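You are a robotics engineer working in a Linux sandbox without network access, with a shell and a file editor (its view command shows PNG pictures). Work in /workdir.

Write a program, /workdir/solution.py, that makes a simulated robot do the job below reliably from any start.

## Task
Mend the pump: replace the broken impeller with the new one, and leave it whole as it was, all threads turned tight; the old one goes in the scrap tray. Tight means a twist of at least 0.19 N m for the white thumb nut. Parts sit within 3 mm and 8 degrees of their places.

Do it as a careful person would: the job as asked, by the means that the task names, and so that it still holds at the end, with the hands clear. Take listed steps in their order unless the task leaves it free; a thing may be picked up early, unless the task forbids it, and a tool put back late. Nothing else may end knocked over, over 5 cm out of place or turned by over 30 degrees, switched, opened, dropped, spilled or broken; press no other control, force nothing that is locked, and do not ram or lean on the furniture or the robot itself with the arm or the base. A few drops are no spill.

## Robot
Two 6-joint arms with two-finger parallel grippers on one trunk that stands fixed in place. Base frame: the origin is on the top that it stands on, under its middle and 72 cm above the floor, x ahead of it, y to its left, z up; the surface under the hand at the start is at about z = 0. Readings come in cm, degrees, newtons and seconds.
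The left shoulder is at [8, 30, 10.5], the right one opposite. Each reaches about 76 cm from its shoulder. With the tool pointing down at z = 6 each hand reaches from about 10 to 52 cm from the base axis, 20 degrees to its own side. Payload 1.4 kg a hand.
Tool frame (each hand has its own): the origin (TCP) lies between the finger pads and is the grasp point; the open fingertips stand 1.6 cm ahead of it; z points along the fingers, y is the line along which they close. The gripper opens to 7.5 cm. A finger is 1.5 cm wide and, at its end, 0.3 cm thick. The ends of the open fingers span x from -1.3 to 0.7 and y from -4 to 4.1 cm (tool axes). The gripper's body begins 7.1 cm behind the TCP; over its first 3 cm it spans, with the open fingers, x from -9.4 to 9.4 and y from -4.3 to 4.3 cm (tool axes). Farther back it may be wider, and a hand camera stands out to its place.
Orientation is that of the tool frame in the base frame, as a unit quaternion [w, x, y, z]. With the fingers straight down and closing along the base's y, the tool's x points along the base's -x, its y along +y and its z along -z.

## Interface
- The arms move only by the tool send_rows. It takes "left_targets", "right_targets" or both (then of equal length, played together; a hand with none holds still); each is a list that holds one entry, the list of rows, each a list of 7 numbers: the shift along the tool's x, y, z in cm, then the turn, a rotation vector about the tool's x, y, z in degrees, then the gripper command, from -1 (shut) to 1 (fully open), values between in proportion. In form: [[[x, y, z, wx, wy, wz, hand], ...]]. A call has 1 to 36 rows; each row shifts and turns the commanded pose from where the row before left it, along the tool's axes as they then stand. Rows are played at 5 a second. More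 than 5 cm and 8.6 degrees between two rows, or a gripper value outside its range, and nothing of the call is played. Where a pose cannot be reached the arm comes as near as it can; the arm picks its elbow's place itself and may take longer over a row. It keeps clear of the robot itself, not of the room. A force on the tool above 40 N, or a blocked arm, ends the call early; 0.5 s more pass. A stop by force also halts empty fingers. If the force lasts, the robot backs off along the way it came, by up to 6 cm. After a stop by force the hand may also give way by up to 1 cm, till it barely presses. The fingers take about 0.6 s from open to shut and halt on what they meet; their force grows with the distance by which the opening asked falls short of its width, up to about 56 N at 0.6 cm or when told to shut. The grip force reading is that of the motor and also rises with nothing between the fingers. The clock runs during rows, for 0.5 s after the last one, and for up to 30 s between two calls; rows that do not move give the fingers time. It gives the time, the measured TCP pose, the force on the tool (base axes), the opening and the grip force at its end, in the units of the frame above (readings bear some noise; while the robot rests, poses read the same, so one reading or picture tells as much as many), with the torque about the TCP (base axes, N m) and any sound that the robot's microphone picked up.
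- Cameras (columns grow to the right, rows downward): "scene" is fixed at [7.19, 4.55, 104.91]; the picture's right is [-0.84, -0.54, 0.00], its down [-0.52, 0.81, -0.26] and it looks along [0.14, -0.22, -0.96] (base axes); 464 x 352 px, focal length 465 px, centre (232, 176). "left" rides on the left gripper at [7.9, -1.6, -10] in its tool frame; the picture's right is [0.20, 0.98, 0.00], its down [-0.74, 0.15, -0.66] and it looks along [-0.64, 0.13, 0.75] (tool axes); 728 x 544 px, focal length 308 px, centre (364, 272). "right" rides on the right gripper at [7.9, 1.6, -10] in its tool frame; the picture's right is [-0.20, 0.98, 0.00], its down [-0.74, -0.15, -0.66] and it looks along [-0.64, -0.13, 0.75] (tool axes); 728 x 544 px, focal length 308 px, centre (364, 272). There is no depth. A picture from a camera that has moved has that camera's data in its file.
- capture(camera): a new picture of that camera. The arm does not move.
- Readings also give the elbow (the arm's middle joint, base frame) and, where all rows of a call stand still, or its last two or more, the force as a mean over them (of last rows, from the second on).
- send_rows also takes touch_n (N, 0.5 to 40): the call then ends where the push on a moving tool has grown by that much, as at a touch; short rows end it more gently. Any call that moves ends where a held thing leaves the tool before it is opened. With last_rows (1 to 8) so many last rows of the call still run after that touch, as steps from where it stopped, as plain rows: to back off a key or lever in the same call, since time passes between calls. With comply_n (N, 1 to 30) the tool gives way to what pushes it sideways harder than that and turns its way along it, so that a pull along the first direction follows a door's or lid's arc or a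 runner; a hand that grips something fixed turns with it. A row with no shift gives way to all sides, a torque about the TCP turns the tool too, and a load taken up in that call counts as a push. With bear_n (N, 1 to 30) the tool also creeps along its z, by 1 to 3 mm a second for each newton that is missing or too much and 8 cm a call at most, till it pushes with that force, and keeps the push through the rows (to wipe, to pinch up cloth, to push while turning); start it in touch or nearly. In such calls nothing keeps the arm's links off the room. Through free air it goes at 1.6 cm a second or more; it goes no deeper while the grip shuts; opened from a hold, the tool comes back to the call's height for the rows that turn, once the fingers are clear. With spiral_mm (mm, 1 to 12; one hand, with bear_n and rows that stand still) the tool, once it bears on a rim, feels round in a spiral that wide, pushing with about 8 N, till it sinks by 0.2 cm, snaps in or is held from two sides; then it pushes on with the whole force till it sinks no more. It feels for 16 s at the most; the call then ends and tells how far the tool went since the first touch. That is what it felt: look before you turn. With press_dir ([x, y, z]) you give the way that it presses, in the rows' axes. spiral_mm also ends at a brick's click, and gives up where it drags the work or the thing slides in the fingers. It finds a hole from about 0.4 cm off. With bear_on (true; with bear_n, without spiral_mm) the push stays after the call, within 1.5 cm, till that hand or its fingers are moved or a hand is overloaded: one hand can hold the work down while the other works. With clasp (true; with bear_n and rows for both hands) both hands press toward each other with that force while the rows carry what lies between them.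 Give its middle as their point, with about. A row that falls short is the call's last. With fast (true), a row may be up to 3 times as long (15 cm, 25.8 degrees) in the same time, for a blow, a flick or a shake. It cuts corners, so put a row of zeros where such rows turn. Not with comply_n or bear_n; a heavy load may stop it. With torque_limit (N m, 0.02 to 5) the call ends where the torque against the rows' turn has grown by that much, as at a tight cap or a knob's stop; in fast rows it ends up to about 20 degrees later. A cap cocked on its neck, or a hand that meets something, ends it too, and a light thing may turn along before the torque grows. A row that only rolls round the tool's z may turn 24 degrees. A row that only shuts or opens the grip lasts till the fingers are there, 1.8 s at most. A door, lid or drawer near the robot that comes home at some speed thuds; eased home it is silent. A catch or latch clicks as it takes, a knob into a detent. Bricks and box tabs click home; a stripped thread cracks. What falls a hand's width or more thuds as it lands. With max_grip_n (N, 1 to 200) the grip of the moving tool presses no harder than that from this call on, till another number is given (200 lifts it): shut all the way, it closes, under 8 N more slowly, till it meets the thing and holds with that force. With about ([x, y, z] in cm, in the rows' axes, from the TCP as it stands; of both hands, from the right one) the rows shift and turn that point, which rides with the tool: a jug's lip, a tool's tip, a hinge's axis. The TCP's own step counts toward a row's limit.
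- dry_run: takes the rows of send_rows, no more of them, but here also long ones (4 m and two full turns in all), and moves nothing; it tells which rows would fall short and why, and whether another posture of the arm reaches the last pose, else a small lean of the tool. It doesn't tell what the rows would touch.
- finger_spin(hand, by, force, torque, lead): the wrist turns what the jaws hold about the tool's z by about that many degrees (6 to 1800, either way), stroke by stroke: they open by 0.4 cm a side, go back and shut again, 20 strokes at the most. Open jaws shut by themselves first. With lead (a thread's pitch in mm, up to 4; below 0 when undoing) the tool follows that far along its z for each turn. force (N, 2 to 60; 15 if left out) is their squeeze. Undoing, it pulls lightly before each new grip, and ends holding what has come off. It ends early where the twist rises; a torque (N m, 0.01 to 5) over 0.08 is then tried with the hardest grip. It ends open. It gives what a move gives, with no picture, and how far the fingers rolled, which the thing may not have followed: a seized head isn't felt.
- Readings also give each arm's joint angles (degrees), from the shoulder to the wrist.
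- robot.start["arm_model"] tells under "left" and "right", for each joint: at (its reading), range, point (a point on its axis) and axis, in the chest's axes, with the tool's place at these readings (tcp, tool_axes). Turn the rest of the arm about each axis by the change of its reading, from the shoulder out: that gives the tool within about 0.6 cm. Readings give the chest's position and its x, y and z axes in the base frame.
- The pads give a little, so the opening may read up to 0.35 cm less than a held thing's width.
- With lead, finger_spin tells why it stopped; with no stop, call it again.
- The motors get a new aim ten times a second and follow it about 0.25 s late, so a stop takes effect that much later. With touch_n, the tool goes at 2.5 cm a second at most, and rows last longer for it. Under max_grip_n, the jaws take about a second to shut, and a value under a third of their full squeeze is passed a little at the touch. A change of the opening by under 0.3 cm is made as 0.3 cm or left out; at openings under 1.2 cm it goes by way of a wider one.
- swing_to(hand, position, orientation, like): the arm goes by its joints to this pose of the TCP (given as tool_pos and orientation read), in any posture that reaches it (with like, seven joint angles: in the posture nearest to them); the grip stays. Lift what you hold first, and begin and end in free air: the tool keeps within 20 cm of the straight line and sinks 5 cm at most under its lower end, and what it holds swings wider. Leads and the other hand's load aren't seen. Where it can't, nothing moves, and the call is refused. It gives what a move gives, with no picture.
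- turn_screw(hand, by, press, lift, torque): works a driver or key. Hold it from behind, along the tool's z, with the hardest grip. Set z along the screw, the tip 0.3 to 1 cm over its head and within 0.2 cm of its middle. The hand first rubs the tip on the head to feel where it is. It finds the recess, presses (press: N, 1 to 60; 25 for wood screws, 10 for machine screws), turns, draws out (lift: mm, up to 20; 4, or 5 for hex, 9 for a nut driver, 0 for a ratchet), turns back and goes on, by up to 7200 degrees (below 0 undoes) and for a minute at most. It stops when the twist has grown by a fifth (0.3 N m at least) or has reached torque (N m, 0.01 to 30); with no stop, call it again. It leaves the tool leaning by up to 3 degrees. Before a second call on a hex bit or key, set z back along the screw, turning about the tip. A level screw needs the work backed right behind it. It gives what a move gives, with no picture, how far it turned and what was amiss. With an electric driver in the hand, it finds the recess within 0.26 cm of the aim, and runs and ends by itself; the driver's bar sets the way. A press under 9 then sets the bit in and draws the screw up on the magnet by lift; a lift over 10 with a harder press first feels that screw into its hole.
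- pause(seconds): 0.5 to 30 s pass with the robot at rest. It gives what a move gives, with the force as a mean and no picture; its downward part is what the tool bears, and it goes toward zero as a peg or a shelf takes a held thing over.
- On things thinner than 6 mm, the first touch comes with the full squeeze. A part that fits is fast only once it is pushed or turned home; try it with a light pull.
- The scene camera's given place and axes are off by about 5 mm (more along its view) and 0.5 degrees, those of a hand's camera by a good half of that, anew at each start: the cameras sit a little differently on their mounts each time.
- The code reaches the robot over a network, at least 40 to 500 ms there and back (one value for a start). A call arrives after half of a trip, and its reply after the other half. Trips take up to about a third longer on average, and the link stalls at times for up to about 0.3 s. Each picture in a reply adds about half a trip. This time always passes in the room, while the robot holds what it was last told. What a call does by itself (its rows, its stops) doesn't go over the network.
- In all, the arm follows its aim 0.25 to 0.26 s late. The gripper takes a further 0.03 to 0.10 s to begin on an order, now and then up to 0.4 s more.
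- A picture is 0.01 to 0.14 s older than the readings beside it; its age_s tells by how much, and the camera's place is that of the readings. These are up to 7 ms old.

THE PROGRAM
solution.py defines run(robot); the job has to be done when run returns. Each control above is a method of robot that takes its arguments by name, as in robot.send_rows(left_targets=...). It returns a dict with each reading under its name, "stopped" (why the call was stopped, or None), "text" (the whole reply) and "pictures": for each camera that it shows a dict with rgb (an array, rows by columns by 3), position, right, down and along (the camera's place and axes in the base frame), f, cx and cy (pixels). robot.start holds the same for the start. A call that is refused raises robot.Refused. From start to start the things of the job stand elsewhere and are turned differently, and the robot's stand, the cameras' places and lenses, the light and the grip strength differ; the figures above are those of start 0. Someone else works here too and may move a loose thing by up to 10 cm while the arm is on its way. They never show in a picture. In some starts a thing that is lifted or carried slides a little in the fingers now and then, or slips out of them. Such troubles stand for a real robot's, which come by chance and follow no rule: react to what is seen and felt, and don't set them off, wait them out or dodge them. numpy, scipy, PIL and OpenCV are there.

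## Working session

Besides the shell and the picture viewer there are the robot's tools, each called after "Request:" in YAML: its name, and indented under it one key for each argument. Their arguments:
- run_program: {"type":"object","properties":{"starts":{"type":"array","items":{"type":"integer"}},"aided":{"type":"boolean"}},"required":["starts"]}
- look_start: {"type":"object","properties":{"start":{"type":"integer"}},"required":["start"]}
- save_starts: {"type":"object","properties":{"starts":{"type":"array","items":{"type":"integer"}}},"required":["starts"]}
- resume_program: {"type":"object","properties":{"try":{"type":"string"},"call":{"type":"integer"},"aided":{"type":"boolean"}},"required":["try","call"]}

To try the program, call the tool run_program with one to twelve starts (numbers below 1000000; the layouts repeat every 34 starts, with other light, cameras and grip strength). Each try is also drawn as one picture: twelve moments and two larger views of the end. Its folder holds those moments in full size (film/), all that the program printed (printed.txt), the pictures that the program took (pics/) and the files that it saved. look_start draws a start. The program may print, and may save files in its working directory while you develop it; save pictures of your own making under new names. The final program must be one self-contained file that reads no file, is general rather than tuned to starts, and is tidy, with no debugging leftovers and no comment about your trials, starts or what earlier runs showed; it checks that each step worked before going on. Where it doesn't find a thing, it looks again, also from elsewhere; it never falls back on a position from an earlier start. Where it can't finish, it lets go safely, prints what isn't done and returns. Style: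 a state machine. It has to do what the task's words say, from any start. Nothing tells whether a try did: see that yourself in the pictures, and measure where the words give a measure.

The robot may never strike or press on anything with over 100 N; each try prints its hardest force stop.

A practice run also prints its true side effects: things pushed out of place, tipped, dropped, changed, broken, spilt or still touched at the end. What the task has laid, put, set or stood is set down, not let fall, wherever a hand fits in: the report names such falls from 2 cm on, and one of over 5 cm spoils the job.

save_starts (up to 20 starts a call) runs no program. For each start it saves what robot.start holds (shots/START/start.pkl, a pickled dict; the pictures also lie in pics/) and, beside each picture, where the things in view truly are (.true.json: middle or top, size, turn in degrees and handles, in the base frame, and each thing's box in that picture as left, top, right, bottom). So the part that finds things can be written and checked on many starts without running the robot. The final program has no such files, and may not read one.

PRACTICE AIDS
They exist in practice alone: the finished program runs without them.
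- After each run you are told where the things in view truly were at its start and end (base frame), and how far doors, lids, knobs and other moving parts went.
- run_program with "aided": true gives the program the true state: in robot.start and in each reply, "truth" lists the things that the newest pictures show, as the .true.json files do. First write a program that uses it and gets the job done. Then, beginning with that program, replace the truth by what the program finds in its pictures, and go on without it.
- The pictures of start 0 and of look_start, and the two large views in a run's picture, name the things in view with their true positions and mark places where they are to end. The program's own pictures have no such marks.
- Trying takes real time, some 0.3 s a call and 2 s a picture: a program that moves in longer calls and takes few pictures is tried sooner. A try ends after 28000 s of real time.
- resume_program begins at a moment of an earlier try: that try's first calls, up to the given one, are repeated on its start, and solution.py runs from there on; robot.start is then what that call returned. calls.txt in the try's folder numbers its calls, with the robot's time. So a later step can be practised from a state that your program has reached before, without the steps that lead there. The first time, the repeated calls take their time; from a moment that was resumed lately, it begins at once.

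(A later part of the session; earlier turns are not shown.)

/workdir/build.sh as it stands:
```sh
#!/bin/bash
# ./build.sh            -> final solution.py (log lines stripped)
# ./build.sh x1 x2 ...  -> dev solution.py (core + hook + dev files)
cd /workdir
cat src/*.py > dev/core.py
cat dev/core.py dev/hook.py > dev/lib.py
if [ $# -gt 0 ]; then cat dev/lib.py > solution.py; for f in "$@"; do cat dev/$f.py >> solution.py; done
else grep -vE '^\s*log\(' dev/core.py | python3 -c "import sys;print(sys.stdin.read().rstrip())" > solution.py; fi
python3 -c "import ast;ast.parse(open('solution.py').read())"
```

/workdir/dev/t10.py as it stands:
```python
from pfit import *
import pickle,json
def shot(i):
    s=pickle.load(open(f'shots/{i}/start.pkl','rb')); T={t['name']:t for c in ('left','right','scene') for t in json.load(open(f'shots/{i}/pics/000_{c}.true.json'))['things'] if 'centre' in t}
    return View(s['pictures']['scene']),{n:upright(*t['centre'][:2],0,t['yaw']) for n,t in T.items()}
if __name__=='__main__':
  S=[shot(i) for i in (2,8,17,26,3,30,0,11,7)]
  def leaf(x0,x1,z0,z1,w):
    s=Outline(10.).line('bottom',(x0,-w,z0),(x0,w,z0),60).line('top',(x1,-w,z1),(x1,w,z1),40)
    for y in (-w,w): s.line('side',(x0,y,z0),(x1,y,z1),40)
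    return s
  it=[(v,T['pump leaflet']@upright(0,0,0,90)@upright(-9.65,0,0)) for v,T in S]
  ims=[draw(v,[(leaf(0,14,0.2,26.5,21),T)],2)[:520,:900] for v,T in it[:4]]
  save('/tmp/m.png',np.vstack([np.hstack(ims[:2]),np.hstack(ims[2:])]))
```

```bash
cd /workdir && sed -n 1,290p src/f_worker.py
```

```text
# ---------------------------------------------------------------- handling

class Worker:
    """An arm at the bench: it finds, picks up, carries, sets down and fits the parts."""

    ROLLS = (0, 20, -20, 40, -40, 60, -60, 80, -80, 100, -100)
    TIGHT = 0.40  # N m as read; the wrist's own friction is about 0.07 of it

    def __init__(self, arm, bench):
        self.arm, self.bench = arm, bench
        self.load = None
        self.other = None  # the other arm, which waits at its resting pose while this one works
        self.waiting = np.zeros((0, 3))  # the room that this arm takes up at its own

    # ---- getting about

    @property
    def grip(self):
        """The upright frame between the fingertips."""
        return self.arm.tool @ inv(LEANING)

    def outward(self, spot):
        return bearing(np.asarray(spot)[:2] - self.arm.base)

    def is_free(self, tool):
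        arm, bench = self.arm, self.bench
        joints = arm.as_read(tool)[1] if bench.headroom(tool) > 1.0 else None
        if joints is None or arm.margin(joints) < 4 or bench.shelf_room(arm.links(joints)) < 6:
            return False
        return cdist(apply(tool, bench.HAND), self.other.waiting).min(initial=99) > 5

    def can_reach(self, spot, heights, yaw):
        return all(self.is_free(gripping(*spot[:2], z, yaw)) for z in heights)

    def best_yaw(self, spot, heights, rolls=ROLLS):
        yaws = (self.outward(spot) + roll for roll in rolls)
        return next((yaw for yaw in yaws if self.can_reach(spot, heights, yaw)), None)

    def yaw_at(self, spot, part, floor=0.0):
        """A yaw at which the hand can take or leave the part at this spot, or None."""
        spot = np.asarray(spot)[:2]
        return self.best_yaw(spot, (floor + part.hold, self.bench.passing_height(spot) + part.hold))

    def move(self, *steps, **options):
        """Play the steps, and notice if the load is lost; gives why it stopped, or None."""
        stop = self.arm.go(*steps, **options)
        if self.load and self.arm.gap < self.load.width - 0.7:
            log("dropped", self.arm)
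            part, self.load = self.load, None
            part.place = levelled(self.arm.tool @ part.held, 0)
            raise Dropped(part)
        return stop

    def glide(self, *steps, **options):
        """Play steps that should meet nothing."""
        stop = self.move(*steps, **options)
        if stop:
            raise Trouble(f"the {self.arm.side} arm was stopped: {stop}")

    def route(self, target, pull):
        """Tool poses round the arm's foot, over the target; midway they are drawn in by pull."""
        hang = max(self.load.hold, -(LEANING @ self.load.held)[2, 3]) if self.load else 0.0
        ends = []
        for grip in (self.grip, target @ inv(LEANING)):
            out = self.outward(grip[:3, 3])
            ends.append(np.array([norm(grip[:2, 3] - self.arm.base), out, wrap(yaw_of(grip) - out), grip[2, 3]]))
        change = ends[1] - ends[0]
        length = np.hypot(abs(change[0]) + 2 * pull, np.radians(change[1]) * ends[0][0])
        path = []
        for t in np.linspace(0, 1, int(max(length / 2.5, abs(change[1] + change[2]) / 12)) + 2):
            radius, out, roll, z = ends[0] + t * change
            spot = self.arm.base + polar(radius - pull * np.sin(np.pi * t), out)
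            path.append(gripping(*spot, max(z, self.bench.passing_height(spot) + hang), out + roll))
        return path

    def best_route(self, target):
        routes = (self.route(target, pull) for pull in (0, 3, 6, 9))
        return min(routes, key=lambda route: sum(not self.is_free(tool) for tool in route))

    def travel(self, target, rest=4):
        """Go up, across and down again to a tool pose."""
        path = self.best_route(target)
        self.glide(path[0], 1, *path[1:], 1, target, rest, shift=3.0, turn=14)
        if norm((self.arm.tool - target)[:3, 3]) > 2.5:
            raise Trouble(f"the {self.arm.side} arm was held up on its way")

    def high_pose(self, inward=0, radius=20.0):
        """A pose with the hand high, turned in by this angle from the farthest that the arm may swing out."""
        arm, bench = self.arm, self.bench
        for azimuth in range(30, -60, -5):
            ray = [(*(arm.base + polar(r, -azimuth * arm.mirror)), 37) for r in range(0, 40, 2)]
            if bench.shelf is None or bench.shelf_room(np.array(ray)) > 9:
                break
        yaw = -max(azimuth - inward, -60) * arm.mirror
        return pointing_down(*(arm.base + polar(radius, yaw)), 15.5, yaw)

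    def stand_by(self, tool):
        """Take the open, empty hand to a high pose. A hand that points ahead first swings out from under the shelf."""
        here = self.arm.tool
        if here[2, 2] > -0.8:
            foot = pose((*self.arm.base, 0))
            swing = self.outward(tool[:3, 3]) - self.outward(here[:3, 3])
            path = [foot @ upright(0, 0, 0, angle) @ inv(foot) @ here for angle in np.linspace(0, swing, 9)[1:]]
        else:
            path = [shifted(here, (0, 0, max(14.5 - here[2, 3], 0)))]
        self.glide(7.5, *path, 2, tool, 4)

    def park(self):
        """Go to the resting pose, out of the other arm's way."""
        arm, rest = self.arm, self.high_pose()
        if arm.sightings:
            self.travel(rest, 2)
        else:
            self.stand_by(rest)
        self.waiting = np.vstack([arm.links(arm.joints), apply(arm.tool, self.bench.HAND), [arm.tool[:3, 3]]])

    def arc(self, centre, start, end, rate):
        """Tool poses round an upright line, from one (height, yaw) to another."""
        count = int(np.ceil(abs(end[1] - start[1]) / rate + 1e-6))
        return [gripping(*centre[:2], *step) for step in np.linspace(start, end, count + 1)[1:]]

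    # ---- looking

    def check_camera(self):
        for inward, radius in ((0, 24), (15, 27), (30, 24), (45, 27)):
            if self.arm.mount is None:
                self.stand_by(self.high_pose(inward, radius))
                self.arm.find_fingers()
        if self.arm.mount is None:
            raise Trouble(f"the {self.arm.side} camera does not make out its fingers")

    def locate(self, view, outline, prior, least, turns=(0,)):
        """Fit a level thing near its prior pose; the search widens while the fit scores under least."""
        fit = view.find(outline, prior, (1, 1, 0.3, 1.5, 1.5, 4), 14, spread_over(yaw=turns), 6)
        for reach, heights, tilts in ((60, (-0.6, 0, 0.6), (-1.5, 1.5)),
                                      (130, np.linspace(-1.4, 1.4, 5), (-4.5, -1.5, 1.5, 4.5))):
            if fit.score < least:
                steps = spread_over(heights, tilts, turns if len(turns) > 1 else (-4, 0, 4))
                fit = best_of([fit, view.find(outline, prior, (3, 3, heights[-1], 5, 5, 5), reach, steps, 10)])
        return fit

    def calibrate(self):
        """Learn the arm's errors from three views of the pump."""
        bench, shape = self.bench, self.bench.pump_outline()
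        for rolls in ((0, 20, -20, 40, -40), (-70, -50, -30), (70, 50, 30)):
            yaw = self.best_yaw(bench.pump[:2, 3], [14], rolls)
            if yaw is None:
                continue
            self.travel(gripping(*bench.pump[:2, 3], 14, yaw), 6)
            view = self.arm.look()
            fit = self.locate(view, shape, bench.pump, 0.75)
            log("first", view, fit)
            if fit.score > 0.6:
                bench.pump = levelled(self.arm.learn(view, shape, fit.place, 0, anchored=True), 9)
        if not self.arm.sightings:
            raise Trouble(f"the {self.arm.side} camera does not find the pump")

    def see_pump(self, view=None, learn=False):
        """Update the pump's pose from a picture."""
        view, bench = view or self.arm.look(), self.bench
        shape = bench.pump_outline()
        if self.load:
            shape.join(self.load.outline, inv(bench.pump) @ view.tool @ self.load.held, edges=False)
        fit = self.locate(view, shape, bench.pump, 0.62)
        log("pump", view, fit)
        if fit.score < 0.55:
            raise Trouble("the pump is not where it was")
        bench.pump = levelled(self.arm.learn(view, shape, fit.place, 0) if learn and fit.score > 0.7 else fit.place, 9)

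    def see_load(self, view):
        """Update how the load sits in the fingers; whether that is still much as it was gripped."""
        part = self.load
        prior = view.tool @ part.gripped
        pivot = part.gripped[1, :3]
        slides = [(0, 0, z, *(pivot * angle)) for z in np.arange(part.hold - part.height, 0.5, 0.3)
                  for angle in range(-20, 21, 5)]
        firm = view.find(part.outline, prior, (0.2, 0.2, 0.08, 2.5, 2.5, 2), 10)
        loose = view.find(part.outline, prior, (1, 1, 1, 8, 8, 8), 70, slides, 12)
        change = offset(prior, loose.place)
        slid = loose.support > firm.support + 0.08 and (norm(change[:3]) > 0.5 or norm(change[3:5]) > 4)
        fit = loose if slid else firm
        log("load", view, fit)
        log("slid" if slid else "  firm", (round(firm.support, 2), round(loose.support, 2), change))
        if fit.score > 0.4:
            part.held = inv(view.tool) @ fit.place
        return fit.score > 0.4 and not slid

    def check_load(self):
        """Take a picture in which the load has to sit as it was gripped."""
        view = self.arm.look()
        if not self.see_load(view):
            raise Trouble(f"the {self.load.name} has slid in the fingers")
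        return view

    def is_part(self, view, part, fit):
        """Whether a fit is a good one of this part, rather than of another or of the table's grain."""
        others = [p.place[:2, 3] for p in self.bench.parts if p is not part and p.place is not None]
        return (fit.score > 0.55 and fit.count > 0.4 * len(part.outline.points)
                and all(norm(fit.place[:2, 3] - spot) > 1.5 for spot in others) and stands_out(view, part, fit.place))

    def see_part(self, part):
        """Update the pose of a part that stands on the bench from a picture; whether it is there."""
        view = self.arm.look()
        turns = range(-30, 30, 10) if part is self.bench.new else (0,)
        fit = self.locate(view, part.outline, part.place, 0.68, turns)
        log(part.name, view, fit)
        if not self.is_part(view, part, fit):
            return False
        place = self.arm.learn(view, part.outline, fit.place, self.bench.floor(fit.place[:, 3]))
        part.place = levelled(place, part.outline.middle[2])
        return True

    def search(self, part):
        """Look for a part all round the place where it was."""
        centre, floor = part.place[:2, 3], part.place[2, 3]
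        yaws = yaw_of(part.place) + (np.arange(-60, 60, 5) if part.radius > 2 else np.zeros(1))
        for away, roll in ((0, 0), (0, 60), (0, -60), (8, 0), (-8, 0)):
            yaw = self.outward(centre) + roll
            spots = (centre + polar(away - back, yaw) for back in (5, 8, 11, 14))
            spot = next((s for s in spots if self.can_reach(s, [13], yaw)), None)
            if spot is None:
                continue
            self.travel(gripping(*spot, 13, yaw))
            view = self.arm.look()
            spots = [centre + step for step in grid((-12, 12), (-12, 12), 4)]
            for fit in view.hunt(part.outline, spots, 4, floor, yaws, (1, 1, 0.3, 1, 1, 5), 12):
                log("search", view, fit)
                if self.is_part(view, part, fit):
                    part.place = levelled(fit.place, part.outline.middle[2])
                    return
        raise Trouble(f"the {part.name} is not to be found")

    # ---- picking up

    def shut_on(self, part, place):
        """Shut the fingers on a part that stands at this pose."""
        arm = self.arm
        arm.go(0.0, 2)
        log("shut", arm)
        if abs(arm.gap - part.width) > 0.35:
            raise Trouble(f"the fingers did not get the {part.name}")
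        part.held = inv(arm.tool) @ place
        part.held[1, 3] -= apply(part.held, (0, 0, part.hold + 0.6))[1]
        part.place, part.fitted, part.gripped, self.load = None, False, part.held, part

    def pick_yaw(self, part, for_pump):
        """The yaw to grip a lying part at, such that the hand can also bring it to its seat."""
        spot, floor = part.place[:2, 3], part.place[2, 3]
        seat = self.bench.pump @ part.seat
        options = []
        for roll in range(-100, 101, 10):
            yaw = self.outward(spot) + roll
            there = wrap(yaw + yaw_of(seat) - yaw_of(part.place) - self.outward(seat[:3, 3]), part.period)
            options.append((roll ** 2 + for_pump * there ** 2, yaw, self.outward(seat[:3, 3]) + there))
        for _, yaw, there in sorted(options):
            if self.can_reach(spot, (floor + part.hold, self.bench.passing_height(spot) + part.hold), yaw):
                if not for_pump or self.can_reach(seat[:2, 3], (seat[2, 3] + part.hold, self.bench.ceiling + part.hold), there):
                    return yaw
        raise Trouble(f"the {part.name} is out of reach")

    def pick_up(self, part, for_pump=True):
        """Take a part off the table or out of its tray."""
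        arm = self.arm
        arm.go(min(part.width + 2.6, 7.5))
        for _ in range(4):
            expected, yaw = part.place, self.pick_yaw(part, for_pump)
            hover = part.height + (1.5 if arm.sightings else 4)
            self.travel(gripping(*expected[:2, 3], expected[2, 3] + hover, yaw))
            if not self.see_part(part):
                self.search(part)
            elif norm((part.place - expected)[:2, 3]) < 2.5:
                break
        else:
            raise Trouble(f"the {part.name} does not stay in its place")
        x, y, z = part.place[:3, 3]
        self.glide(gripping(x, y, z + part.height + 1.2, yaw), 1, gripping(x, y, z + part.hold + 0.6, yaw), 3, shift=1)
        if not self.see_part(part):
            raise Trouble(f"the {part.name} has gone from under the hand")
        x, y, z = part.place[:3, 3]
        arm.settle(gripping(x, y, z + part.hold, yaw), 0.12, 1.0)
        self.shut_on(part, part.place)
        self.glide(shifted(arm.aim, (0, 0, 1.5)), 1, shift=0.75)

    def take_out(self, part):
        """Draw the cover, the cap or the impeller straight up out of the pump."""
        arm, bench = self.arm, self.bench
        z = part.seat[2, 3] + part.hold
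        clear = 13.0 + part.hold
        yaw = self.best_yaw(bench.pump[:2, 3], (z, clear))
        if yaw is None:
```

```bash
cd /workdir && sed -n 290,560p src/f_worker.py; cat dev/hook.py dev/xa.py dev/one.py dev/res.py
```

```text
        if yaw is None:
            raise Trouble(f"the {part.name} is out of reach")
        arm.go(part.width + 2.0)
        self.travel(gripping(*bench.pump[:2, 3], bench.passing_height(bench.pump[:2, 3]), yaw))
        self.see_pump(learn=True)
        self.glide(gripping(*bench.pump[:2, 3], z + 1, yaw), 3, shift=1.5)
        self.see_pump()
        x, y, floor = bench.pump[:3, 3]
        arm.settle(gripping(x, y, floor + z, yaw), 0.12, 1.0)
        self.shut_on(part, bench.pump @ part.seat)
        self.move(gripping(x, y, floor + z + 1.2, yaw), 2, shift=0.2)
        log("drawn", arm)
        if self.grip[2, 3] < floor + z + 0.7:
            self.leave_in_pump()
            raise Trouble(f"the {part.name} does not come out")
        self.glide(gripping(x, y, floor + clear, yaw), 3, shift=0.6)
        self.see_load(arm.look())

    # ---- setting down

    def free_spot(self, part, other=None):
        """A clear spot on the table for a part, that this arm and the other one, if any, can reach."""
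        bench, workers = self.bench, [self, other] if other else [self]
        pump = bench.pump[:2, 3]

        def merit(spot):
            room = min(bench.elbow_room(spot, part) - max(part.radius, 2.5), 3.0)
            return room - 0.05 * norm(spot - pump) - 0.04 * max(abs(norm(spot - w.arm.base) - 31) for w in workers)

        spots = [s for s in grid((12, 47), (-46, 46), 1.5)
                 if norm(s - pump) > 14 and all(20 < norm(s - w.arm.base) < 48 for w in workers)]
        for spot in sorted(spots, key=merit, reverse=True):
            if bench.elbow_room(spot, part) > part.radius + 1 and all(w.yaw_at(spot, part) is not None for w in workers):
                return spot
        raise Trouble(f"there is no room to lay down the {part.name}")

    def set_down(self, spot):
        """Lower the load till it stands at the spot, let go, and see that it is there."""
        part, arm, floor = self.load, self.arm, self.bench.floor(spot)
        yaw = self.yaw_at(spot, part, floor)
        if yaw is None:
            raise Trouble(f"the place for the {part.name} is out of reach")
        self.travel(gripping(*spot, floor + part.height + 1.0, yaw), 3)
        self.see_load(arm.look())
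        facing = yaw_of(arm.tool @ part.held)
        self.glide(upright(*spot, floor + 1.2, facing) @ inv(part.held), 1, shift=1)
        for _ in range(3):
            foot = (arm.tool @ part.held)[2, 3] - floor
            stop = self.move(shifted(arm.aim, (0, 0, -max(foot, 0) - 0.8)), 2, shift=0.15, touch_n=6)
            log("touch", arm)
            if stop and (arm.tool @ part.held)[2, 3] < floor + 0.7:
                break
        part.place, self.load = levelled(arm.tool @ part.held, 0), None
        arm.go(part.width + 1.6, 1, shifted(arm.aim, (0, 0, part.height - part.hold + 1.2)), 4, shift=1.5)
        self.see_part(part)

    # ---- fitting

    def over(self, goal, height):
        """The tool pose that holds the load this high over a pose in the pump."""
        return shifted(self.bench.pump @ goal, (0, 0, height)) @ inv(self.load.held)

    def height_over(self, goal):
        return float((self.arm.tool @ self.load.held - self.bench.pump @ goal)[2, 3])

    def bring(self):
        """Carry the load over its seat; gives the nearest pose in the pump in which it fits."""
        part, bench = self.load, self.bench
        seat = bench.pump @ part.seat
        facing = yaw_of(gripping(0, 0, 0, self.outward(seat[:3, 3])) @ part.held) - yaw_of(seat)
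        goals = [part.seat @ upright(0, 0, 0, facing + wrap(-facing, part.period) + k * part.period)
                 for k in (0, -1, 1, -2, 2, -3, 3)]
        top = bench.passing_height(seat[:2, 3]) - part.seat[2, 3]
        goal = next((g for g in goals if self.is_free(self.over(g, 0)) and self.is_free(self.over(g, top))), goals[0])
        outside = [tool for tool in self.best_route(self.over(goal, top))
                   if norm((tool @ part.held - bench.pump)[:2, 3]) > part.radius + 7]
        if outside and part.radius > 2:
            self.travel(outside[-1], 2)
            self.check_load()
        self.travel(self.over(goal, top))
        self.see_pump(self.check_load(), learn=True)
        return goal

    def line_up(self, goal):
        """Hold the load just over its stud or shaft, by pictures that show both."""
        arm, height = self.arm, self.load.entry + 0.35
        self.glide(self.over(goal, height + 0.5), 2, shift=1.5)
        for _ in range(4):
            arm.settle(self.over(goal, height))
            self.see_pump(self.check_load())
            log("lined", (offset(self.bench.pump @ goal, arm.tool @ self.load.held), arm.reply["clock"]))
            if norm((self.over(goal, height) - arm.tool)[:2, 3]) < 0.1:
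                break

    def press(self, goal, force, seconds, **options):
        """Push the load straight down; gives its height over the goal."""
        down = self.arm.tool[:3, :3].T @ (0, 0, -1)
        self.move(int(5 * seconds), bear_n=force, press_dir=[round(float(v), 3) for v in down], **options)
        log("press", self.arm)
        log("height", round(self.height_over(goal), 2))
        return self.height_over(goal)

    def enter(self, goal):
        """Bring the load down onto its stud or shaft, feeling round for it if need be; whether it went on."""
        entry = self.load.entry
        self.line_up(goal)
        if self.press(goal, 5, 1.4) > entry - 0.1:
            self.press(goal, 8, 1, spiral_mm=4)
        if self.height_over(goal) < entry - 0.1:
            return True
        self.move(shifted(self.arm.aim, (0, 0, 0.9)), 2, shift=0.3)
        return False

    def fit_in(self, push):
        """Put the load on its shaft or studs and push it home."""
        part = self.load
        goal = self.bring()
        if not any(self.enter(goal) for _ in range(3)):
            raise Trouble(f"the {part.name} does not go on")
        if self.press(goal, push, 1.5 + 0.6 * self.height_over(goal)) > 0.35:
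            self.press(goal, push + 6, 1, spiral_mm=2)
        if self.height_over(goal) > 0.35:
            raise Trouble(f"the {part.name} does not go home")
        self.leave_in_pump()

    def leave_in_pump(self):
        part, arm = self.load, self.arm
        part.fitted, self.load = True, None
        arm.command = arm.read.copy()
        arm.go(part.width + 1.6, 1, shifted(arm.aim, (0, 0, part.height - part.hold + 0.8)), 4, shift=1.5)

    def stands_proud(self, part):
        """How far over its seat a fitted part is seen to be."""
        view = self.arm.look()
        self.see_pump(view)
        steps = spread_over(z=np.arange(-0.2, part.entry + 0.4, 0.1))
        fit = view.find(part.outline, self.bench.pump @ part.seat, (0.05, 0.05, 1, 1, 1, 3), 0, steps)
        log("seated", view, fit)
        log("proud", offset(self.bench.pump @ part.seat, fit.place))
        return offset(self.bench.pump @ part.seat, fit.place)[2] if fit.score > 0.4 else part.entry

    # ---- threads

    def swing(self, nut):
        """The least, middle and greatest yaw at which the hand can turn a nut on its stud."""
        centre = (self.bench.pump @ nut.seat)[:2, 3]
        middle = self.best_yaw(centre, (8.7, 13.8))
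        if middle is None:
            raise Trouble(f"{nut.name} is out of reach")
        ends = []
        for way in (-10, 10):
            yaw = middle
            while abs(yaw + way - self.outward(centre)) < 101 and self.can_reach(centre, (8.7, 10.6), yaw + way):
                yaw += way
            ends.append(yaw)
        return ends[0], middle, ends[1]

    def stroke(self, nut, rise, start, end, look=False, rate=14, **options):
        """Turn the open hand back to the yaw start, grip the nut that stands this high over its seat and turn it."""
        centre = (self.bench.pump @ nut.seat)[:3, 3]
        z, yaw = centre[2] + nut.hold + rise, self.yaw_about(centre)
        ready = [3.9, *self.arc(centre, (z, yaw), (z, start), 22), 2]
        if look:
            self.glide(*ready, 2, turn=24)
            self.see_pump()
            centre = (self.bench.pump @ nut.seat)[:3, 3]
            z = centre[2] + nut.hold + rise
            ready = [gripping(*centre[:2], z, start)]
        turning = [*self.arc(centre, (z, start), (z + (end - start) / 3600, end), rate), 1]
        if options:
            self.glide(*ready, 0.0, turn=24)
            stop = self.move(*turning, turn=rate + 0.4, **options)
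        else:
            stop = self.glide(*ready, 0.0, *turning, turn=24)
        log("stroke", self.arm)
        if abs(self.arm.gap - nut.width) > 0.35:
            raise Trouble(f"the fingers did not get {nut.name}")
        return stop

    def yaw_about(self, centre):
        """The hand's yaw, counted from the direction of a point from the arm's foot."""
        return self.outward(centre) + wrap(yaw_of(self.grip) - self.outward(centre))

    def comes_off(self):
        """Pull lightly on the gripped nut; whether it follows."""
        before, aim = self.grip[2, 3], self.arm.aim
        for lift, least in ((0.45, 0.2), (0.9, 0.55)):
            self.move(shifted(aim, (0, 0, lift + before - (aim @ inv(LEANING))[2, 3])), 2, shift=0.25)
            log("pull", self.arm)
            if self.grip[2, 3] - before < least:
                self.move(aim)
                return False
        return True

    def reach_down_to(self, nut, rise, middle, yaw):
        """Bring the open fingers round a nut on its stud, at this yaw."""
        self.arm.go(4.0)
        self.travel(gripping(*(self.bench.pump @ nut.seat)[:2, 3], 11.5, middle))
        self.see_pump(learn=True)
        centre = (self.bench.pump @ nut.seat)[:3, 3]
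        self.glide(*self.arc(centre, (11.5, middle), (10.8, yaw), 20), 2, turn=24)
        self.glide(gripping(*centre[:2], centre[2] + nut.hold + rise, yaw), 1, shift=1)

    def unscrew(self, nut):
        """Turn a nut off its stud and lift it."""
        low, middle, high = self.swing(nut)
        self.reach_down_to(nut, 0, middle, low)
        for count in range(int(9 * 360 / (high - low))):
            rise = min(count * (high - low) / 3600, 0.6)
            self.stroke(nut, rise, low, high, look=count % 4 == 1)
            if (count + 1) * (high - low) > 5.2 * 360 and self.comes_off():
                break
        else:
            raise Trouble(f"{nut.name} does not come off")
        nut.fitted, self.load = False, nut
        nut.held = nut.gripped = inv(LEANING) @ upright(0, 0, -nut.hold)
        centre, z = (self.bench.pump @ nut.seat)[:3, 3], self.grip[2, 3] + 0.5
        self.glide(gripping(*centre[:2], z, high), *self.arc(centre, (z, high), (13.8, middle), 14), 1, turn=24)

    def start_thread(self):
        """Set the nut in the hand on its stud and turn it till it holds."""
        nut, arm = self.load, self.arm
        low, middle, high = self.swing(nut)
        start, end = min(middle + 60, high), max(middle - 60, low)
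        self.bring()
        for _ in range(4):
            centre = (self.bench.pump @ nut.seat)[:3, 3]
            self.glide(*self.arc(centre, (self.grip[2, 3], self.yaw_about(centre)), (10.8, start), 14), 2, turn=24)
            if not self.enter(nut.seat @ upright(0, 0, 0, yaw_of(arm.tool @ nut.held) - yaw_of(self.bench.pump))):
                continue
            axis = pose((arm.tool @ nut.held)[:3, 3])
            turns = np.linspace(0, end - start, int((start - end) / 12) + 1)
            self.move(*(axis @ upright(0, 0, turn / 3600 - 0.1, turn) @ inv(axis) @ arm.aim for turn in turns), 1, turn=24)
            log("started", arm)
            if not self.comes_off():
                nut.fitted, self.load = True, None
                return
        raise Trouble(f"{nut.name} does not take its thread")

    def run_down(self, nut):
        """Turn a started nut till it bears on the cover."""
        low, middle, high = self.swing(nut)
        for count in range(int(9 * 360 / (high - low))):
            turned = 120 + count * (high - low)
            rate = 8 if turned + high - low > 5.1 * 360 else 14
            if self.stroke(nut, max(0.6 - turned / 3600, 0), high, low, count % 4 == 0, rate, torque_limit=0.25):
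                return
        raise Trouble(f"{nut.name} does not come to its seat")

    def tighten(self, nut):
        """Turn a seated nut on in small steps till the wrist feels it tight."""
        arm = self.arm
        low, middle, high = self.swing(nut)
        start = min(max(middle + 20, low + 70), high)
        self.stroke(nut, 0, start, start - 4, rate=4)
        centre = (self.bench.pump @ nut.seat)[:3, 3]
        z = centre[2] + nut.hold
        for yaw in np.arange(start - 8, low - 1, -3.0):
            self.move(gripping(*centre[:2], z, yaw), 1)
            log("twist", arm)
            if arm.torque[2] > self.TIGHT:
                break
        else:
            raise Trouble(f"{nut.name} does not get tight")
        arm.go(4.0, 1, gripping(*centre[:2], z + 2.2, yaw), 4, shift=1.5)


import pickle as _pk
np.set_printoptions(suppress=True,precision=2,linewidth=220)
def f6(T): return '(%.2f %.2f %.2f | %.1f %.1f %.1f)'%(*T[:3,3],*(np.degrees([np.arctan2(-T[1,2],abs(T[2,2])),np.arctan2(T[0,2],abs(T[2,2]))])),yaw_of(T if T[2,2]>0 else T@FLIP))
_STD=('clock','left_','right_','chest','text','truth','pictures','stopped',"right joints","left joints")
def st(a,tag=''):
    r=a.reply; ex={k:v for k,v in r.items() if not k.startswith(_STD)}
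    print(f"{tag} t={r['clock']} #{_N[0]} tool={f6(a.tool)} F={a.force} Tq={a.torque} gap={a.gap} gf={r[a.side+'_finger_force']} J={a.joints[[3,5]]} stop={r['stopped']} {ex or ''}")
_N=[0]; _LOG=[]
class Spy:
    def __init__(s,r): s._r=r; s.start=r.start; s.Refused=r.Refused; s.truth=r.start.get('truth')
    def __getattr__(s,n):
        f=getattr(s._r,n)
        def g(**k):
            _N[0]+=1; o=f(**k)
            _pk.dump((_N[0],n,k,{a:b for a,b in o.items() if a not in('pictures','text')},{c:{a:b for a,b in p.items() if a!='rgb'} for c,p in o.get('pictures',{}).items()}),open('calls.pk','ab'))
            if o.get('truth'): s.truth=o['truth']
            return o
        return g
def tr(robot,*names):
    print('   truth:','; '.join(f"{t['name']} {t['centre']} y{t['yaw']} t{t.get('tilt')}" for t in robot.truth if 'centre' in t and any(n in t['name'] for n in names)))
def draw(v,items,sc=2):
    im=cv2.resize(v.rgb,None,fx=sc,fy=sc,interpolation=cv2.INTER_CUBIC)
    for o,T in items:
        i,_,u,n=v.trace(o,T)
        for p in u: cv2.circle(im,(int(round((p[0]+.5)*sc-.5)),int(round((p[1]+.5)*sc-.5))),1,(255,0,255),-1)
    return im
def keep(v,tag,**k):
    _pk.dump(dict(picture=dict(rgb=v.rgb,f=v.f,cx=v.centre[0]+.5,cy=v.centre[1]+.5),camera=v.camera,tool=v.tool,gap=v.gap,**k),open(f'v{_N[0]:03d}_{tag}.pkl','wb'))
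    cv2.imwrite(f'v{_N[0]:03d}_{tag}.png',v.rgb[...,::-1])
def loadv(f):
    d=_pk.load(open(f,'rb')); return View(d['picture'],d['camera'],d['tool'],d['gap']),d
def save(n,im): cv2.imwrite(n,im[...,::-1])
_SPY=[None]
def _spy(): return _SPY[0]
Spy.__reduce_ex__=lambda s,p:(_spy,())
def tshort(names=None,near=None):
    T=_SPY[0].truth or []
    return ' '.join(f"{t['name'].split()[-1] if 'impeller' not in t['name'] else t['name'][:3]}{t['centre']}y{t['yaw']:.0f}t{t.get('tilt')}".replace(', ',',') for t in T if 'centre' in t and 'leaflet' not in t['name'] and (near is None or norm(np.array(t['centre'][:2])-near[:2])<3.0))
KEEP=[True]
def log(tag,x=None,fit=None,shape=None):
    if isinstance(x,View):
        print(f"  #{_N[0]} see {tag} {fit.score:.2f} n={fit.count} {f6(fit.place)} | {tshort(near=fit.place[:3,3])}" if fit else f"  #{_N[0]} pic {tag}")
        if KEEP[0]: keep(x,tag.replace(' ','_'),P=fit.place if fit else None)
    elif isinstance(x,Arm):
        r=x.reply; G=x.tool@inv(LEANING); C=x.aim@inv(LEANING)
        ex={k:v for k,v in r.items() if not k.startswith(_STD)}
        print(f"  #{_N[0]} t={r['clock']} {tag} {f6(G)} lag={C[:3,3]-G[:3,3]} F={x.force} Tz={x.torque[2]} gap={x.gap} {(r['stopped'] or '')[:70]} {ex or ''} | {tshort(near=G[:3,3])}")
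    elif type(x).__name__=='Job':
        print(f"== {x.state.__name__} #{_N[0]} t={x.main.arm.reply['clock']}"); checkpoint(x,x.state.__name__,False)
    else: print(f"  #{_N[0]} {tag}",'' if x is None else x)
def checkpoint(obj,tag,say=True):
    import sys,types
    m=sys.modules['sol']=types.ModuleType('sol')
    for n,o in list(globals().items()):
        if isinstance(o,(type,types.FunctionType)) and o.__module__ in('<run_path>','sol'): o.__module__='sol'; setattr(m,n,o)
    _pk.dump((obj,_N[0]),open(f'state_{_N[0]:03d}_{tag}.pk','wb'))
def restore(robot,blob):
    import base64,zlib,io
    class U(_pk.Unpickler):
        def find_class(s,m,n): return globals()[n] if m=='sol' else super().find_class(m,n)
    obj,_N[0]=U(io.BytesIO(zlib.decompress(base64.b64decode(blob)))).load(); return obj
import sys as _sys
def run(robot):
    _out=_sys.stdout; f=open('log.txt','w')
    class Tee:
        def write(s,t): f.write(t); f.flush(); s.buf+=t; *L,s.buf=s.buf.split('\n'); [_out.write(l[:200]+'\n') for l in L if not l.startswith(('  ','=='))]
        def flush(s): pass
    t=_sys.stdout=Tee(); t.buf=''
    robot=_SPY[0]=Spy(robot); job=None
    if 'BLOBS' in globals() and robot.start['clock']>1:
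        key=min(BLOBS,key=lambda c:abs(c-robot.start['clock'])); job=restore(robot,BLOBS[key]); fresh=Job.__new__(Job)
        for p,q in zip(job.bench.parts,Bench().parts):
            for k,v in vars(q).items():
                if k not in ('fitted','berth','place','held','gripped') or not hasattr(p,k): setattr(p,k,v)
        for w in job.workers:
            if w.arm.sightings and isinstance(w.arm.sightings[0][2],str):
                w.arm.sightings=[(j,T,E[2,3],np.array([0,0,12,4,4,0.])) for j,T,n,E in w.arm.sightings]
    job=job or Job(robot)
    if 'TRIES' in globals(): Job.TRIES=TRIES
    try: experiment(job,robot) if 'experiment' in globals() else job.run()
    finally: _sys.stdout=_out
TRIES=1
import sys,base64,zlib,os,re
B={}
for f in sys.argv[1:]:
    n=int(re.search(r'state_(\d+)',f).group(1)); t=[float(l.split()[1]) for l in open(os.path.dirname(f)+'/calls.txt') if l.split()[0]==str(n)][0]
    B[t]=base64.b64encode(zlib.compress(open(f,'rb').read())); print(f,n,t)
open('/workdir/dev/blob.py','w').write("BLOBS=%r\n"%B)
```

```bash
cd /workdir && ./build.sh one xa && cat dev/t16.py | head -40 && cat dev/t17.py && (time timeout 500 python3 dev/t17.py) 2>&1 | tail -50
```

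```text
from t10 import *
class R: pass
def mk(i):
    r=R(); r.start=pickle.load(open(f'shots/{i}/start.pkl','rb')); return r
if __name__=='__main__':
  a=Arm(mk(0),'left'); print(a.limits.T)
  for i in (0,3,7,18,11,2):
    a=Arm(mk(i),'left'); v,T=shot(i); print(i,a.joints,'leaf',T['pump leaflet'][:2,3],'blue',T['blue spares tray'][:2,3]); print(a.chain(a.joints)[2].round(1).tolist(),a.read[:3,3])
  for r,z in ((16,2),(22,2),(22,13.5),(30,2),(30,13.5),(40,2),(40,13)):
    j=a.solve(gripping(6+r,30,z,0)); print(r,z,j,a.margin(gripping(6+r,30,z,0)),a.chain(j)[2][:,[0,2]].round(1).tolist())
  for i in range(34):
    v,T=shot(i); a=Arm(mk(i),'left'); L=T['pump leaflet'][:2,3]; B=T['blue spares tray'][:2,3];P=T['drain pump body'][:2,3];S=T['scrap tray'][:2,3]
    print(i,'L',L,'B',B,'P',P,'S',S,'mean',(L+B+P+S)/4,a.read[:3,3].round(0),a.joints[:4].round(0))
from t16 import *
import time
for i in range(34):
    r=mk(i); v,T=shot(i); J=Job(r); b=J.bench
    b.pump=T['drain pump body']; b.leaflet=T['pump leaflet']@upright(0,0,0,90)@upright(-9.65,0,0); b.spares.place=T['blue spares tray']; b.scrap.place=T['scrap tray']
    b.new.place=b.spares.place@pose((0,0,.4))
    for w in J.workers:
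        rest=w.high_pose(); a=w.arm; j=a.solve(rest); w.waiting=np.vstack([a.links(j),apply(rest,b.HAND),[rest[:3,3]]])
    J.main,J.helper=sorted(J.workers,key=lambda w:norm(b.pump[:2,3]-w.arm.base)); m,h=J.main,J.helper
    t=time.time(); o=f"{i} {m.arm.side} shelf{b.shelf[:2].round(0)} az{J.workers[1].outward(J.workers[1].high_pose()[:3,3]):.0f}"
    try:
        if m.yaw_at(b.new.place[:2,3],b.new,.4) is None:
            b.new.berth=m.free_spot(b.new,h); o+=f" relay{b.new.berth} hy{wrap(h.pick_yaw(b.new,False)-h.outward(b.new.place[:3,3])):.0f}"; b.new.place=upright(*b.new.berth,0)
        if J.scrap_spot(m) is None: b.old.berth=m.free_spot(b.old,h); o+=f" oldrelay{b.old.berth} {J.scrap_spot(h)}"
        for p in (b.cover,*b.nuts,b.cap): p.berth=m.free_spot(p); o+=f" {p.berth}"
        o+=' swings '+str([int(round(m.swing(n)[2]-m.swing(n)[0])) for n in b.nuts])
    except Trouble as e: o+=' TROUBLE '+str(e)
    print(o,f'{time.time()-t:.1f}s')
0 right shelf[25. 24.] az-50 relay[13.5 -2.5] hy0 [ 37.5 -25. ] [33. -7.] [25.5  0.5] [ 39. -13.] [ 36. -37.] swings [190, 200, 200] 0.9s
1 right shelf[26. 33.] az-20 relay[16.5  8. ] hy-30 [ 36.  -17.5] [33.  -5.5] [30.  2.] [27.  8.] [ 36.  -29.5] swings [200, 150, 200] 0.8s
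2 left shelf[25. 43.] az5 oldrelay[30.   0.5] [ 25.  -21.9] [31.5 14. ] [ 13.5 -13. ] [28.5 -8.5] [36. 26.] [39.   3.5] swings [180, 160, 120] 1.0s
3 right shelf[25. 33.] az-20 relay[13.5 -1. ] hy-30 [ 39.  -26.5] [ 39.  -14.5] [ 12. -10.] [18.  8.] [42. -7.] swings [200, 200, 200] 0.7s
4 right shelf[26. 22.] az-50 relay[12. -4.] hy0 [ 36. -25.] [33.  -2.5] [16.5  3.5] [ 40.5 -13. ] [39.  -5.5] swings [200, 180, 200] 0.9s
5 right shelf[26. 33.] az-20 relay[31.5 -1. ] hy0 [ 36. -13.] [13.5  9.5] [ 37.5 -25. ] [31.5  8. ] [ 25.5 -17.5] swings [200, 140, 200] 0.8s
6 right shelf[26. 32.] az-20 relay[33.  2.] hy0 [ 36. -16.] [15.   9.5] [39. -4.] [ 36. -28.] [ 36.  -35.5] swings [200, 150, 200] 0.9s
7 right shelf[25. 23.] az-50 relay[18. -4.] hy0 [ 40.5 -29.5] [12.  2.] [ 12. -10.] [37.5  0.5] [ 40.5 -41.5] swings [200, 160, 200] 1.0s
8 left shelf[26. 53.] az20 [40.5 12.5] [24.  5.] [36. 29.] [16.5  6.5] [31.5  3.5] swings [180, 180, 180] 1.0s
9 right shelf[26. 32.] az-25 relay[36.   0.5] hy0 [ 33.  -14.5] [ 37.5 -26.5] [31.5  9.5] [42.  -5.5] [ 39. -34.] swings [200, 200, 160] 1.1s
10 right shelf[25. 32.] az-25 relay[12.   0.5] hy-30 [36.   6.5] [ 34.5 -19. ] [19.5  5. ] [ 36.  -26.5] [40.5 -5.5] swings [200, 200, 200] 0.7s
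11 right shelf[24. 22.] az-50 relay[12. -4.] hy0 [ 36.  -29.5] [ 37.5 -17.5] [ 39. -10.] [34.5 -1. ] [42.  -2.5] swings [200, 90, 200] 0.8s
12 right shelf[25. 22.] az-50 relay[21.  -5.5] hy0 [ 42. -43.] [ 37.5 -31. ] [ 27. -28.] [ 42. -25.] [15.   0.5] swings [200, 160, 200] 0.8s
13 right shelf[25. 23.] az-50 relay[12.  -2.5] hy0 [ 42.  -41.5] [ 36. -25.] [ 28.5 -26.5] [40.5 -4. ] [ 40.5 -16. ] swings [200, 90, 200] 0.7s
14 right shelf[25. 33.] az-20 relay[15.  5.] hy0 [ 40.5 -19. ] [39.  -5.5] [ 36. -31.] [39.  2.] [33.  8.] swings [200, 200, 200] 1.1s
15 right shelf[26. 22.] az-50 relay[19.5  0.5] hy0 [ 39. -34.] [ 42. -22.] [16.5 -8.5] [ 43.5 -14.5] [34.5  0.5] swings [200, 170, 200] 1.0s
16 right shelf[25. 23.] az-50 relay[16.5 -7. ] hy0 [ 39. -43.] [ 37.5 -25. ] [12.   0.5] [ 31.5 -29.5] [ 25.5 -25. ] swings [200, 150, 200] 1.2s
17 left shelf[27. 53.] az20 [16.5  8. ] [37.5 33.5] [28.5  5. ] [43.5 30.5] [36.  2.] swings [180, 180, 180] 0.9s
18 right shelf[25. 28.] az-35 relay[18.   0.5] hy0 [ 39. -25.] [ 18. -10.] [ 25.5 -19. ] [12.  -5.5] [12.   6.5] swings [140, 200, 200] 0.7s
19 right shelf[25. 24.] az-45 relay[18. -1.] hy0 [ 37.5 -28. ] [28.5 -4. ] [ 39. -16.] [36.  -8.5] [12. -7.] swings [200, 200, 200] 0.8s
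20 right shelf[24. 28.] az-35 relay[12.   6.5] hy0 [ 34.5 -19. ] [37.5 -7. ] [34.5 -1. ] [ 36. -31.] [ 36.  -38.5] swings [200, 200, 200] 1.0s
21 right shelf[25. 23.] az-50 relay[33.  -2.5] hy0 [ 36. -22.] [ 39. -10.] [ 37.5 -34. ] [42.  -2.5] [34.5  6.5] swings [200, 70, 200] 0.9s
22 right shelf[25. 38.] az-5 relay[31.5  2. ] hy0 [ 40.5 -29.5] [ 31.5 -11.5] [12. 11.] [36.  -5.5] [ 37.5 -16. ] swings [200, 140, 200] 0.7s
23 right shelf[26. 29.] az-30 relay[12.  2.] hy0 [34.5  2. ] [ 34.5 -17.5] [ 39.  -11.5] [ 37.5 -25. ] [ 42. -19.] swings [200, 200, 200] 0.8s
24 right shelf[26. 33.] az-20 relay[18. -1.] hy0 [ 42.  -32.5] [ 16.5 -10. ] [ 42.  -20.5] [30.  5.] [22.5  6.5] swings [200, 200, 200] 0.7s
25 right shelf[25. 23.] az-45 relay[13.5 -1. ] hy0 [ 36. -31.] [ 40.5 -17.5] [ 13.5 -10. ] [ 42. -10.] [37.5  0.5] swings [200, 190, 200] 0.7s
26 left shelf[21. 47.] az10 [33. 20.] [19.5  0.5] [27.  5.] [12.  -2.5] [33.  8.] swings [180, 180, 180] 1.0s
27 right shelf[26. 32.] az-20 relay[13.5  0.5] hy0 [ 39.  -20.5] [19.5  6.5] [30.   6.5] [40.5 -2.5] [ 36.  -32.5] swings [200, 200, 200] 0.8s
28 right shelf[27. 34.] az-20 relay[12.  2.] hy0 [ 39.  -17.5] [18.  8.] [42.  -5.5] [ 37.5 -29.5] [40.5  2. ] swings [200, 200, 200] 1.3s
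29 right shelf[26. 33.] az-20 relay[34.5  0.5] hy-30 [ 37.5 -17.5] [12.  8.] [40.5 -5.5] [31.5  9.5] [ 42.  -29.5] swings [200, 200, 200] 1.0s
30 left shelf[25. 53.] az20 [15.   6.5] [37.5 30.5] [27.   3.5] [37.5 38. ] [34.5  2. ] swings [180, 180, 180] 0.9s
31 right shelf[26. 33.] az-20 relay[12. -1.] hy0 [ 39.  -20.5] [40.5 -8.5] [ 12. -10.] [13.5  8. ] [42. -1.] swings [200, 200, 200] 0.8s
32 right shelf[26. 23.] az-45 relay[31.5 -2.5] hy0 [ 34.5 -20.5] [37.5 -8.5] [ 36.  -32.5] [40.5 -1. ] [36.  5.] swings [200, 60, 180] 0.9s
33 right shelf[24. 24.] az-50 relay[27.  -2.5] hy0 [ 18.  -11.5] [ 37.5 -31. ] [ 39.  -38.5] [18.   0.5] [39. -1.] swings [180, 200, 200] 0.8s

real	0m30.431s
user	0m30.413s
sys	0m0.120s
```

```bash
cd /workdir && ls runs/017_start26 runs/017_start7 | grep -E "state|:" ; tail -30 runs/017_start26/log.txt | cut -c1-330
```

```text
runs/017_start26:
state_000_survey.pk
state_005_get_ready.pk
state_015_fetch_spare.pk
state_015_take_off_nut.pk
state_047_take_off_nut.pk
state_079_take_off_nut.pk
runs/017_start7:
state_000_survey.pk
state_004_get_ready.pk
state_014_fetch_spare.pk
state_047_take_off_nut.pk
state_076_take_off_nut.pk
state_108_take_off_nut.pk
state_137_take_off_cover.pk
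state_137_take_off_nut.pk
state_153_take_off_cap.pk
state_169_scrap_old_impeller.pk
state_185_fit_new_impeller.pk
state_213_fit_cap.pk
state_236_fit_cover.pk
state_260_screw_on_nut.pk
state_309_screw_on_nut.pk
  #77 t=251.4 touch (27.34 5.23 0.41 | 0.4 -0.8 -129.0) lag=[0. 0. 0.] F=[ 0.2 -1.4  3.3] Tz=0.03 gap=2.35 stopped in row 14 (left hand): the force on the tool changed by as muc  | nut[26.6,5.0,0.8]y58t3
  #79 see thumb nut 2 0.83 n=60 (27.31 5.14 0.16 | 0.0 -0.0 -129.0) | nut[26.7,5.0,0.8]y58t0
  #79    hues [array([ 0.11, -0.22], dtype=float32), array([ 0.31, -0.48], dtype=float32)]
== take_off_nut #79 t=253.8
  #82 see pump 0.87 n=242 (16.46 14.63 -0.01 | 0.1 0.1 -152.7) | body[15.7,14.5,5.2]y-153t0 cover[16.2,13.5,10.0]y-153t0 cap[15.7,14.5,10.3]y-153t0
  #85 t=268.1 stroke (10.84 14.91 8.74 | -0.7 1.2 6.1) lag=[ 0.22 -0.04  0.09] F=[ 0.2 -1.9  1.2] Tz=-0.05 gap=2.4   | nut[10.3,14.8,9.3]y5t0
  #86 t=274.1 stroke (10.85 14.90 8.75 | -0.6 0.9 6.2) lag=[ 0.21 -0.03  0.12] F=[ 1.  -0.1 -0.1] Tz=-0.07 gap=2.38   | nut[10.3,14.8,9.3]y164t0
  #87 t=280.2 stroke (10.78 14.88 8.81 | -0.7 1.0 6.2) lag=[ 0.28 -0.03  0.11] F=[ 0.9 -2.7  3.3] Tz=-0.06 gap=2.32   | nut[10.3,14.8,9.4]y-39t0
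  #88 see pump 0.70 n=209 (16.40 14.58 0.15 | 0.1 0.1 -152.8) | body[15.7,14.5,5.2]y-153t0 cover[16.3,13.4,10.0]y-152t0 cap[15.7,14.5,10.3]y-153t0
  #89 t=286.5 stroke (10.86 14.91 9.02 | -0.5 0.5 6.0) lag=[ 0.15 -0.09  0.11] F=[ 1.  -0.4  1.5] Tz=-0.08 gap=2.35   | nut[10.3,14.7,9.4]y118t0
  #90 t=292.8 stroke (10.94 14.92 9.07 | -0.6 0.5 6.4) lag=[ 0.06 -0.1   0.11] F=[ 1.1 -1.4 -0.2] Tz=-0.09 gap=2.38   | nut[10.3,14.7,9.5]y-84t0
  #91 t=298.8 stroke (10.89 14.89 9.12 | -0.3 0.6 6.3) lag=[ 0.11 -0.07  0.1 ] F=[1.  1.2 1. ] Tz=-0.04 gap=2.35   | nut[10.3,14.7,9.5]y75t0
  #92 see pump 0.67 n=215 (16.37 14.51 0.16 | 0.1 0.2 -153.0) | body[15.7,14.5,5.2]y-153t0 cover[16.2,13.4,10.0]y-152t0 cap[15.7,14.5,10.3]y-153t0
  #93 t=305.2 stroke (10.89 14.90 9.14 | -0.5 1.0 6.3) lag=[ 0.1  -0.14  0.13] F=[1.  1.7 2.8] Tz=-0.04 gap=2.32   | nut[10.3,14.7,9.6]y-128t0
  #94 t=311.2 stroke (10.86 14.92 9.20 | -0.5 0.8 6.1) lag=[ 0.15 -0.16  0.11] F=[0.5 0.2 2.1] Tz=-0.06 gap=2.35   | nut[10.3,14.7,9.6]y29t0
  #95 t=317.3 stroke (10.98 14.91 9.18 | -0.4 0.7 6.4) lag=[ 0.02 -0.14  0.17] F=[ 0.9  0.8 -0.7] Tz=-0.05 gap=2.38   | nut[10.3,14.7,9.6]y-175t0
  #96 see pump 0.65 n=218 (16.43 14.57 0.20 | -0.0 -0.1 -152.7) | body[15.7,14.5,5.2]y-153t0 cover[16.2,13.4,10.0]y-152t0 cap[15.7,14.5,10.3]y-153t0
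  #97 t=323.6 stroke (10.86 14.88 9.30 | -0.7 0.7 6.2) lag=[ 0.14 -0.05  0.15] F=[-0.6  2.3  0.6] Tz=0.0 gap=2.35   | nut[10.3,14.7,9.7]y-15t0
  #98 t=329.7 stroke (10.87 14.91 9.37 | -0.5 0.7 6.3) lag=[ 0.13 -0.1   0.12] F=[-0.5  2.4  1.1] Tz=-0.05 gap=2.32   | nut[10.3,14.7,9.7]y142t0
  #99 t=335.9 stroke (10.85 14.90 9.38 | -0.5 0.7 6.4) lag=[ 0.14 -0.09  0.15] F=[0.1 2.5 0.3] Tz=-0.04 gap=2.35   | nut[10.3,14.7,9.8]y-61t0
  #100 t=337.4 pull (10.86 14.89 9.43 | -0.4 0.7 7.1) lag=[ 0.1  -0.08  0.39] F=[  1.    2.3 -13.3] Tz=-0.04 gap=2.35   | nut[10.3,14.7,9.8]y-60t0
  #102 see pump 0.68 n=214 (16.43 14.55 0.22 | -0.1 -0.2 -153.1) | body[15.7,14.5,5.2]y-153t0 cover[16.2,13.4,10.0]y-152t0 cap[15.7,14.5,10.3]y-153t0
  #103 t=344.5 stroke (10.86 14.88 9.48 | -0.8 0.7 5.9) lag=[ 0.14 -0.05  0.12] F=[ 0.9 -0.7  1.4] Tz=-0.08 gap=2.4   | nut[10.3,14.7,9.8]y97t0
  #104 t=345.9 pull (10.91 14.88 9.54 | -0.6 0.9 7.1) lag=[ 0.07 -0.04  0.38] F=[ -1.    2.  -11.8] Tz=-0.03 gap=2.4   | nut[10.3,14.7,9.8]y98t0
  #106 t=352.8 stroke (10.86 14.83 9.51 | -0.8 1.0 6.6) lag=[0.14 0.01 0.13] F=[-0.9  0.8  0.1] Tz=-0.03 gap=2.35   | nut[10.3,14.7,9.9]y-105t0
  #107 t=354.2 pull (10.88 14.80 9.72 | -0.9 0.7 7.1) lag=[0.09 0.04 0.24] F=[ 0.7  0.7 -1.9] Tz=-0.02 gap=2.35   | nut[10.3,14.6,10.1]y-104t0
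  #108 t=355.6 pull (10.90 14.76 10.27 | -1.2 0.7 7.2) lag=[0.08 0.07 0.15] F=[ 1.   1.8 -1.9] Tz=-0.07 gap=2.35   | nut[10.3,14.6,10.7]y-104t1
  #110 t=362.2 dropped (11.99 -2.39 3.02 | -0.4 0.0 -159.7) lag=[0. 0. 0.] F=[-0.5  0.4  2.1] Tz=0.01 gap=0.0 stopped in row 16 (left hand): the held thing left the tool; the comma  | 
take_off_nut: <sol.Part object at 0x7f504e4796d0>
Not done: take_off_nut
```

```bash
cd /workdir && python3 dev/res.py runs/017_start7/state_185_fit_new_impeller.pk && ./build.sh blob one xa
```

```text
runs/017_start7/state_185_fit_new_impeller.pk 185 582.5
```

Request:
resume_program:
  try: "017_start7"
  call: 185
  aided: true

```text
start 7: the program ran to its end; ended at 683 s after 49 calls; force stops 0; side effects: wj clip is still touched; picture: runs/018_start7/film.png
truly, at the start (base frame, cm): drain pump body middle [29.8, -14.3, 5.2], turned -126.0 degrees; new impeller middle [23.8, 13.0, 1.9], turned -92.0 degrees; grey pump cover middle [30.7, -14.9, 10.0], turned -126.0 degrees; orange shaft cap middle [29.8, -14.3, 10.3], turned -126.0 degrees; white thumb nut middle [34.2, -17.5, 9.2], turned -126.0 degrees; white thumb nut middle [30.4, -8.9, 9.2], turned -126.0 degrees; white thumb nut middle [24.9, -16.4, 9.2], turned -126.0 degrees; blue spares tray middle [23.8, 13.0, 0.6], turned -92.0 degrees; scrap tray middle [25.5, -38.6, 1.3], turned -74.0 degrees; pump leaflet middle [56.5, -11.7, 13.3], turned -78.0 degrees
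truly, at the end (base frame, cm): drain pump body middle [29.8, -14.3, 5.2], turned -126.0 degrees; new impeller middle [29.8, -14.3, 8.0], turned -127.0 degrees; grey pump cover middle [41.2, -30.5, 2.1], turned -160.0 degrees; orange shaft cap middle [29.9, -14.0, 13.8], turned -131.0 degrees; white thumb nut middle [15.5, -9.1, 0.8], turned -165.0 degrees; white thumb nut middle [12.6, 0.4, 0.8], turned 14.0 degrees; white thumb nut middle [36.7, 0.6, 0.8], turned 119.0 degrees; blue spares tray middle [23.8, 13.0, 0.6], turned -92.0 degrees; pump leaflet middle [56.5, -11.7, 13.3], turned -78.0 degrees; scrap tray middle [25.5, -38.6, 1.3], turned -74.0 degrees
fit_cap: the cap has slid in the fingers
Not done: fit_cap
```

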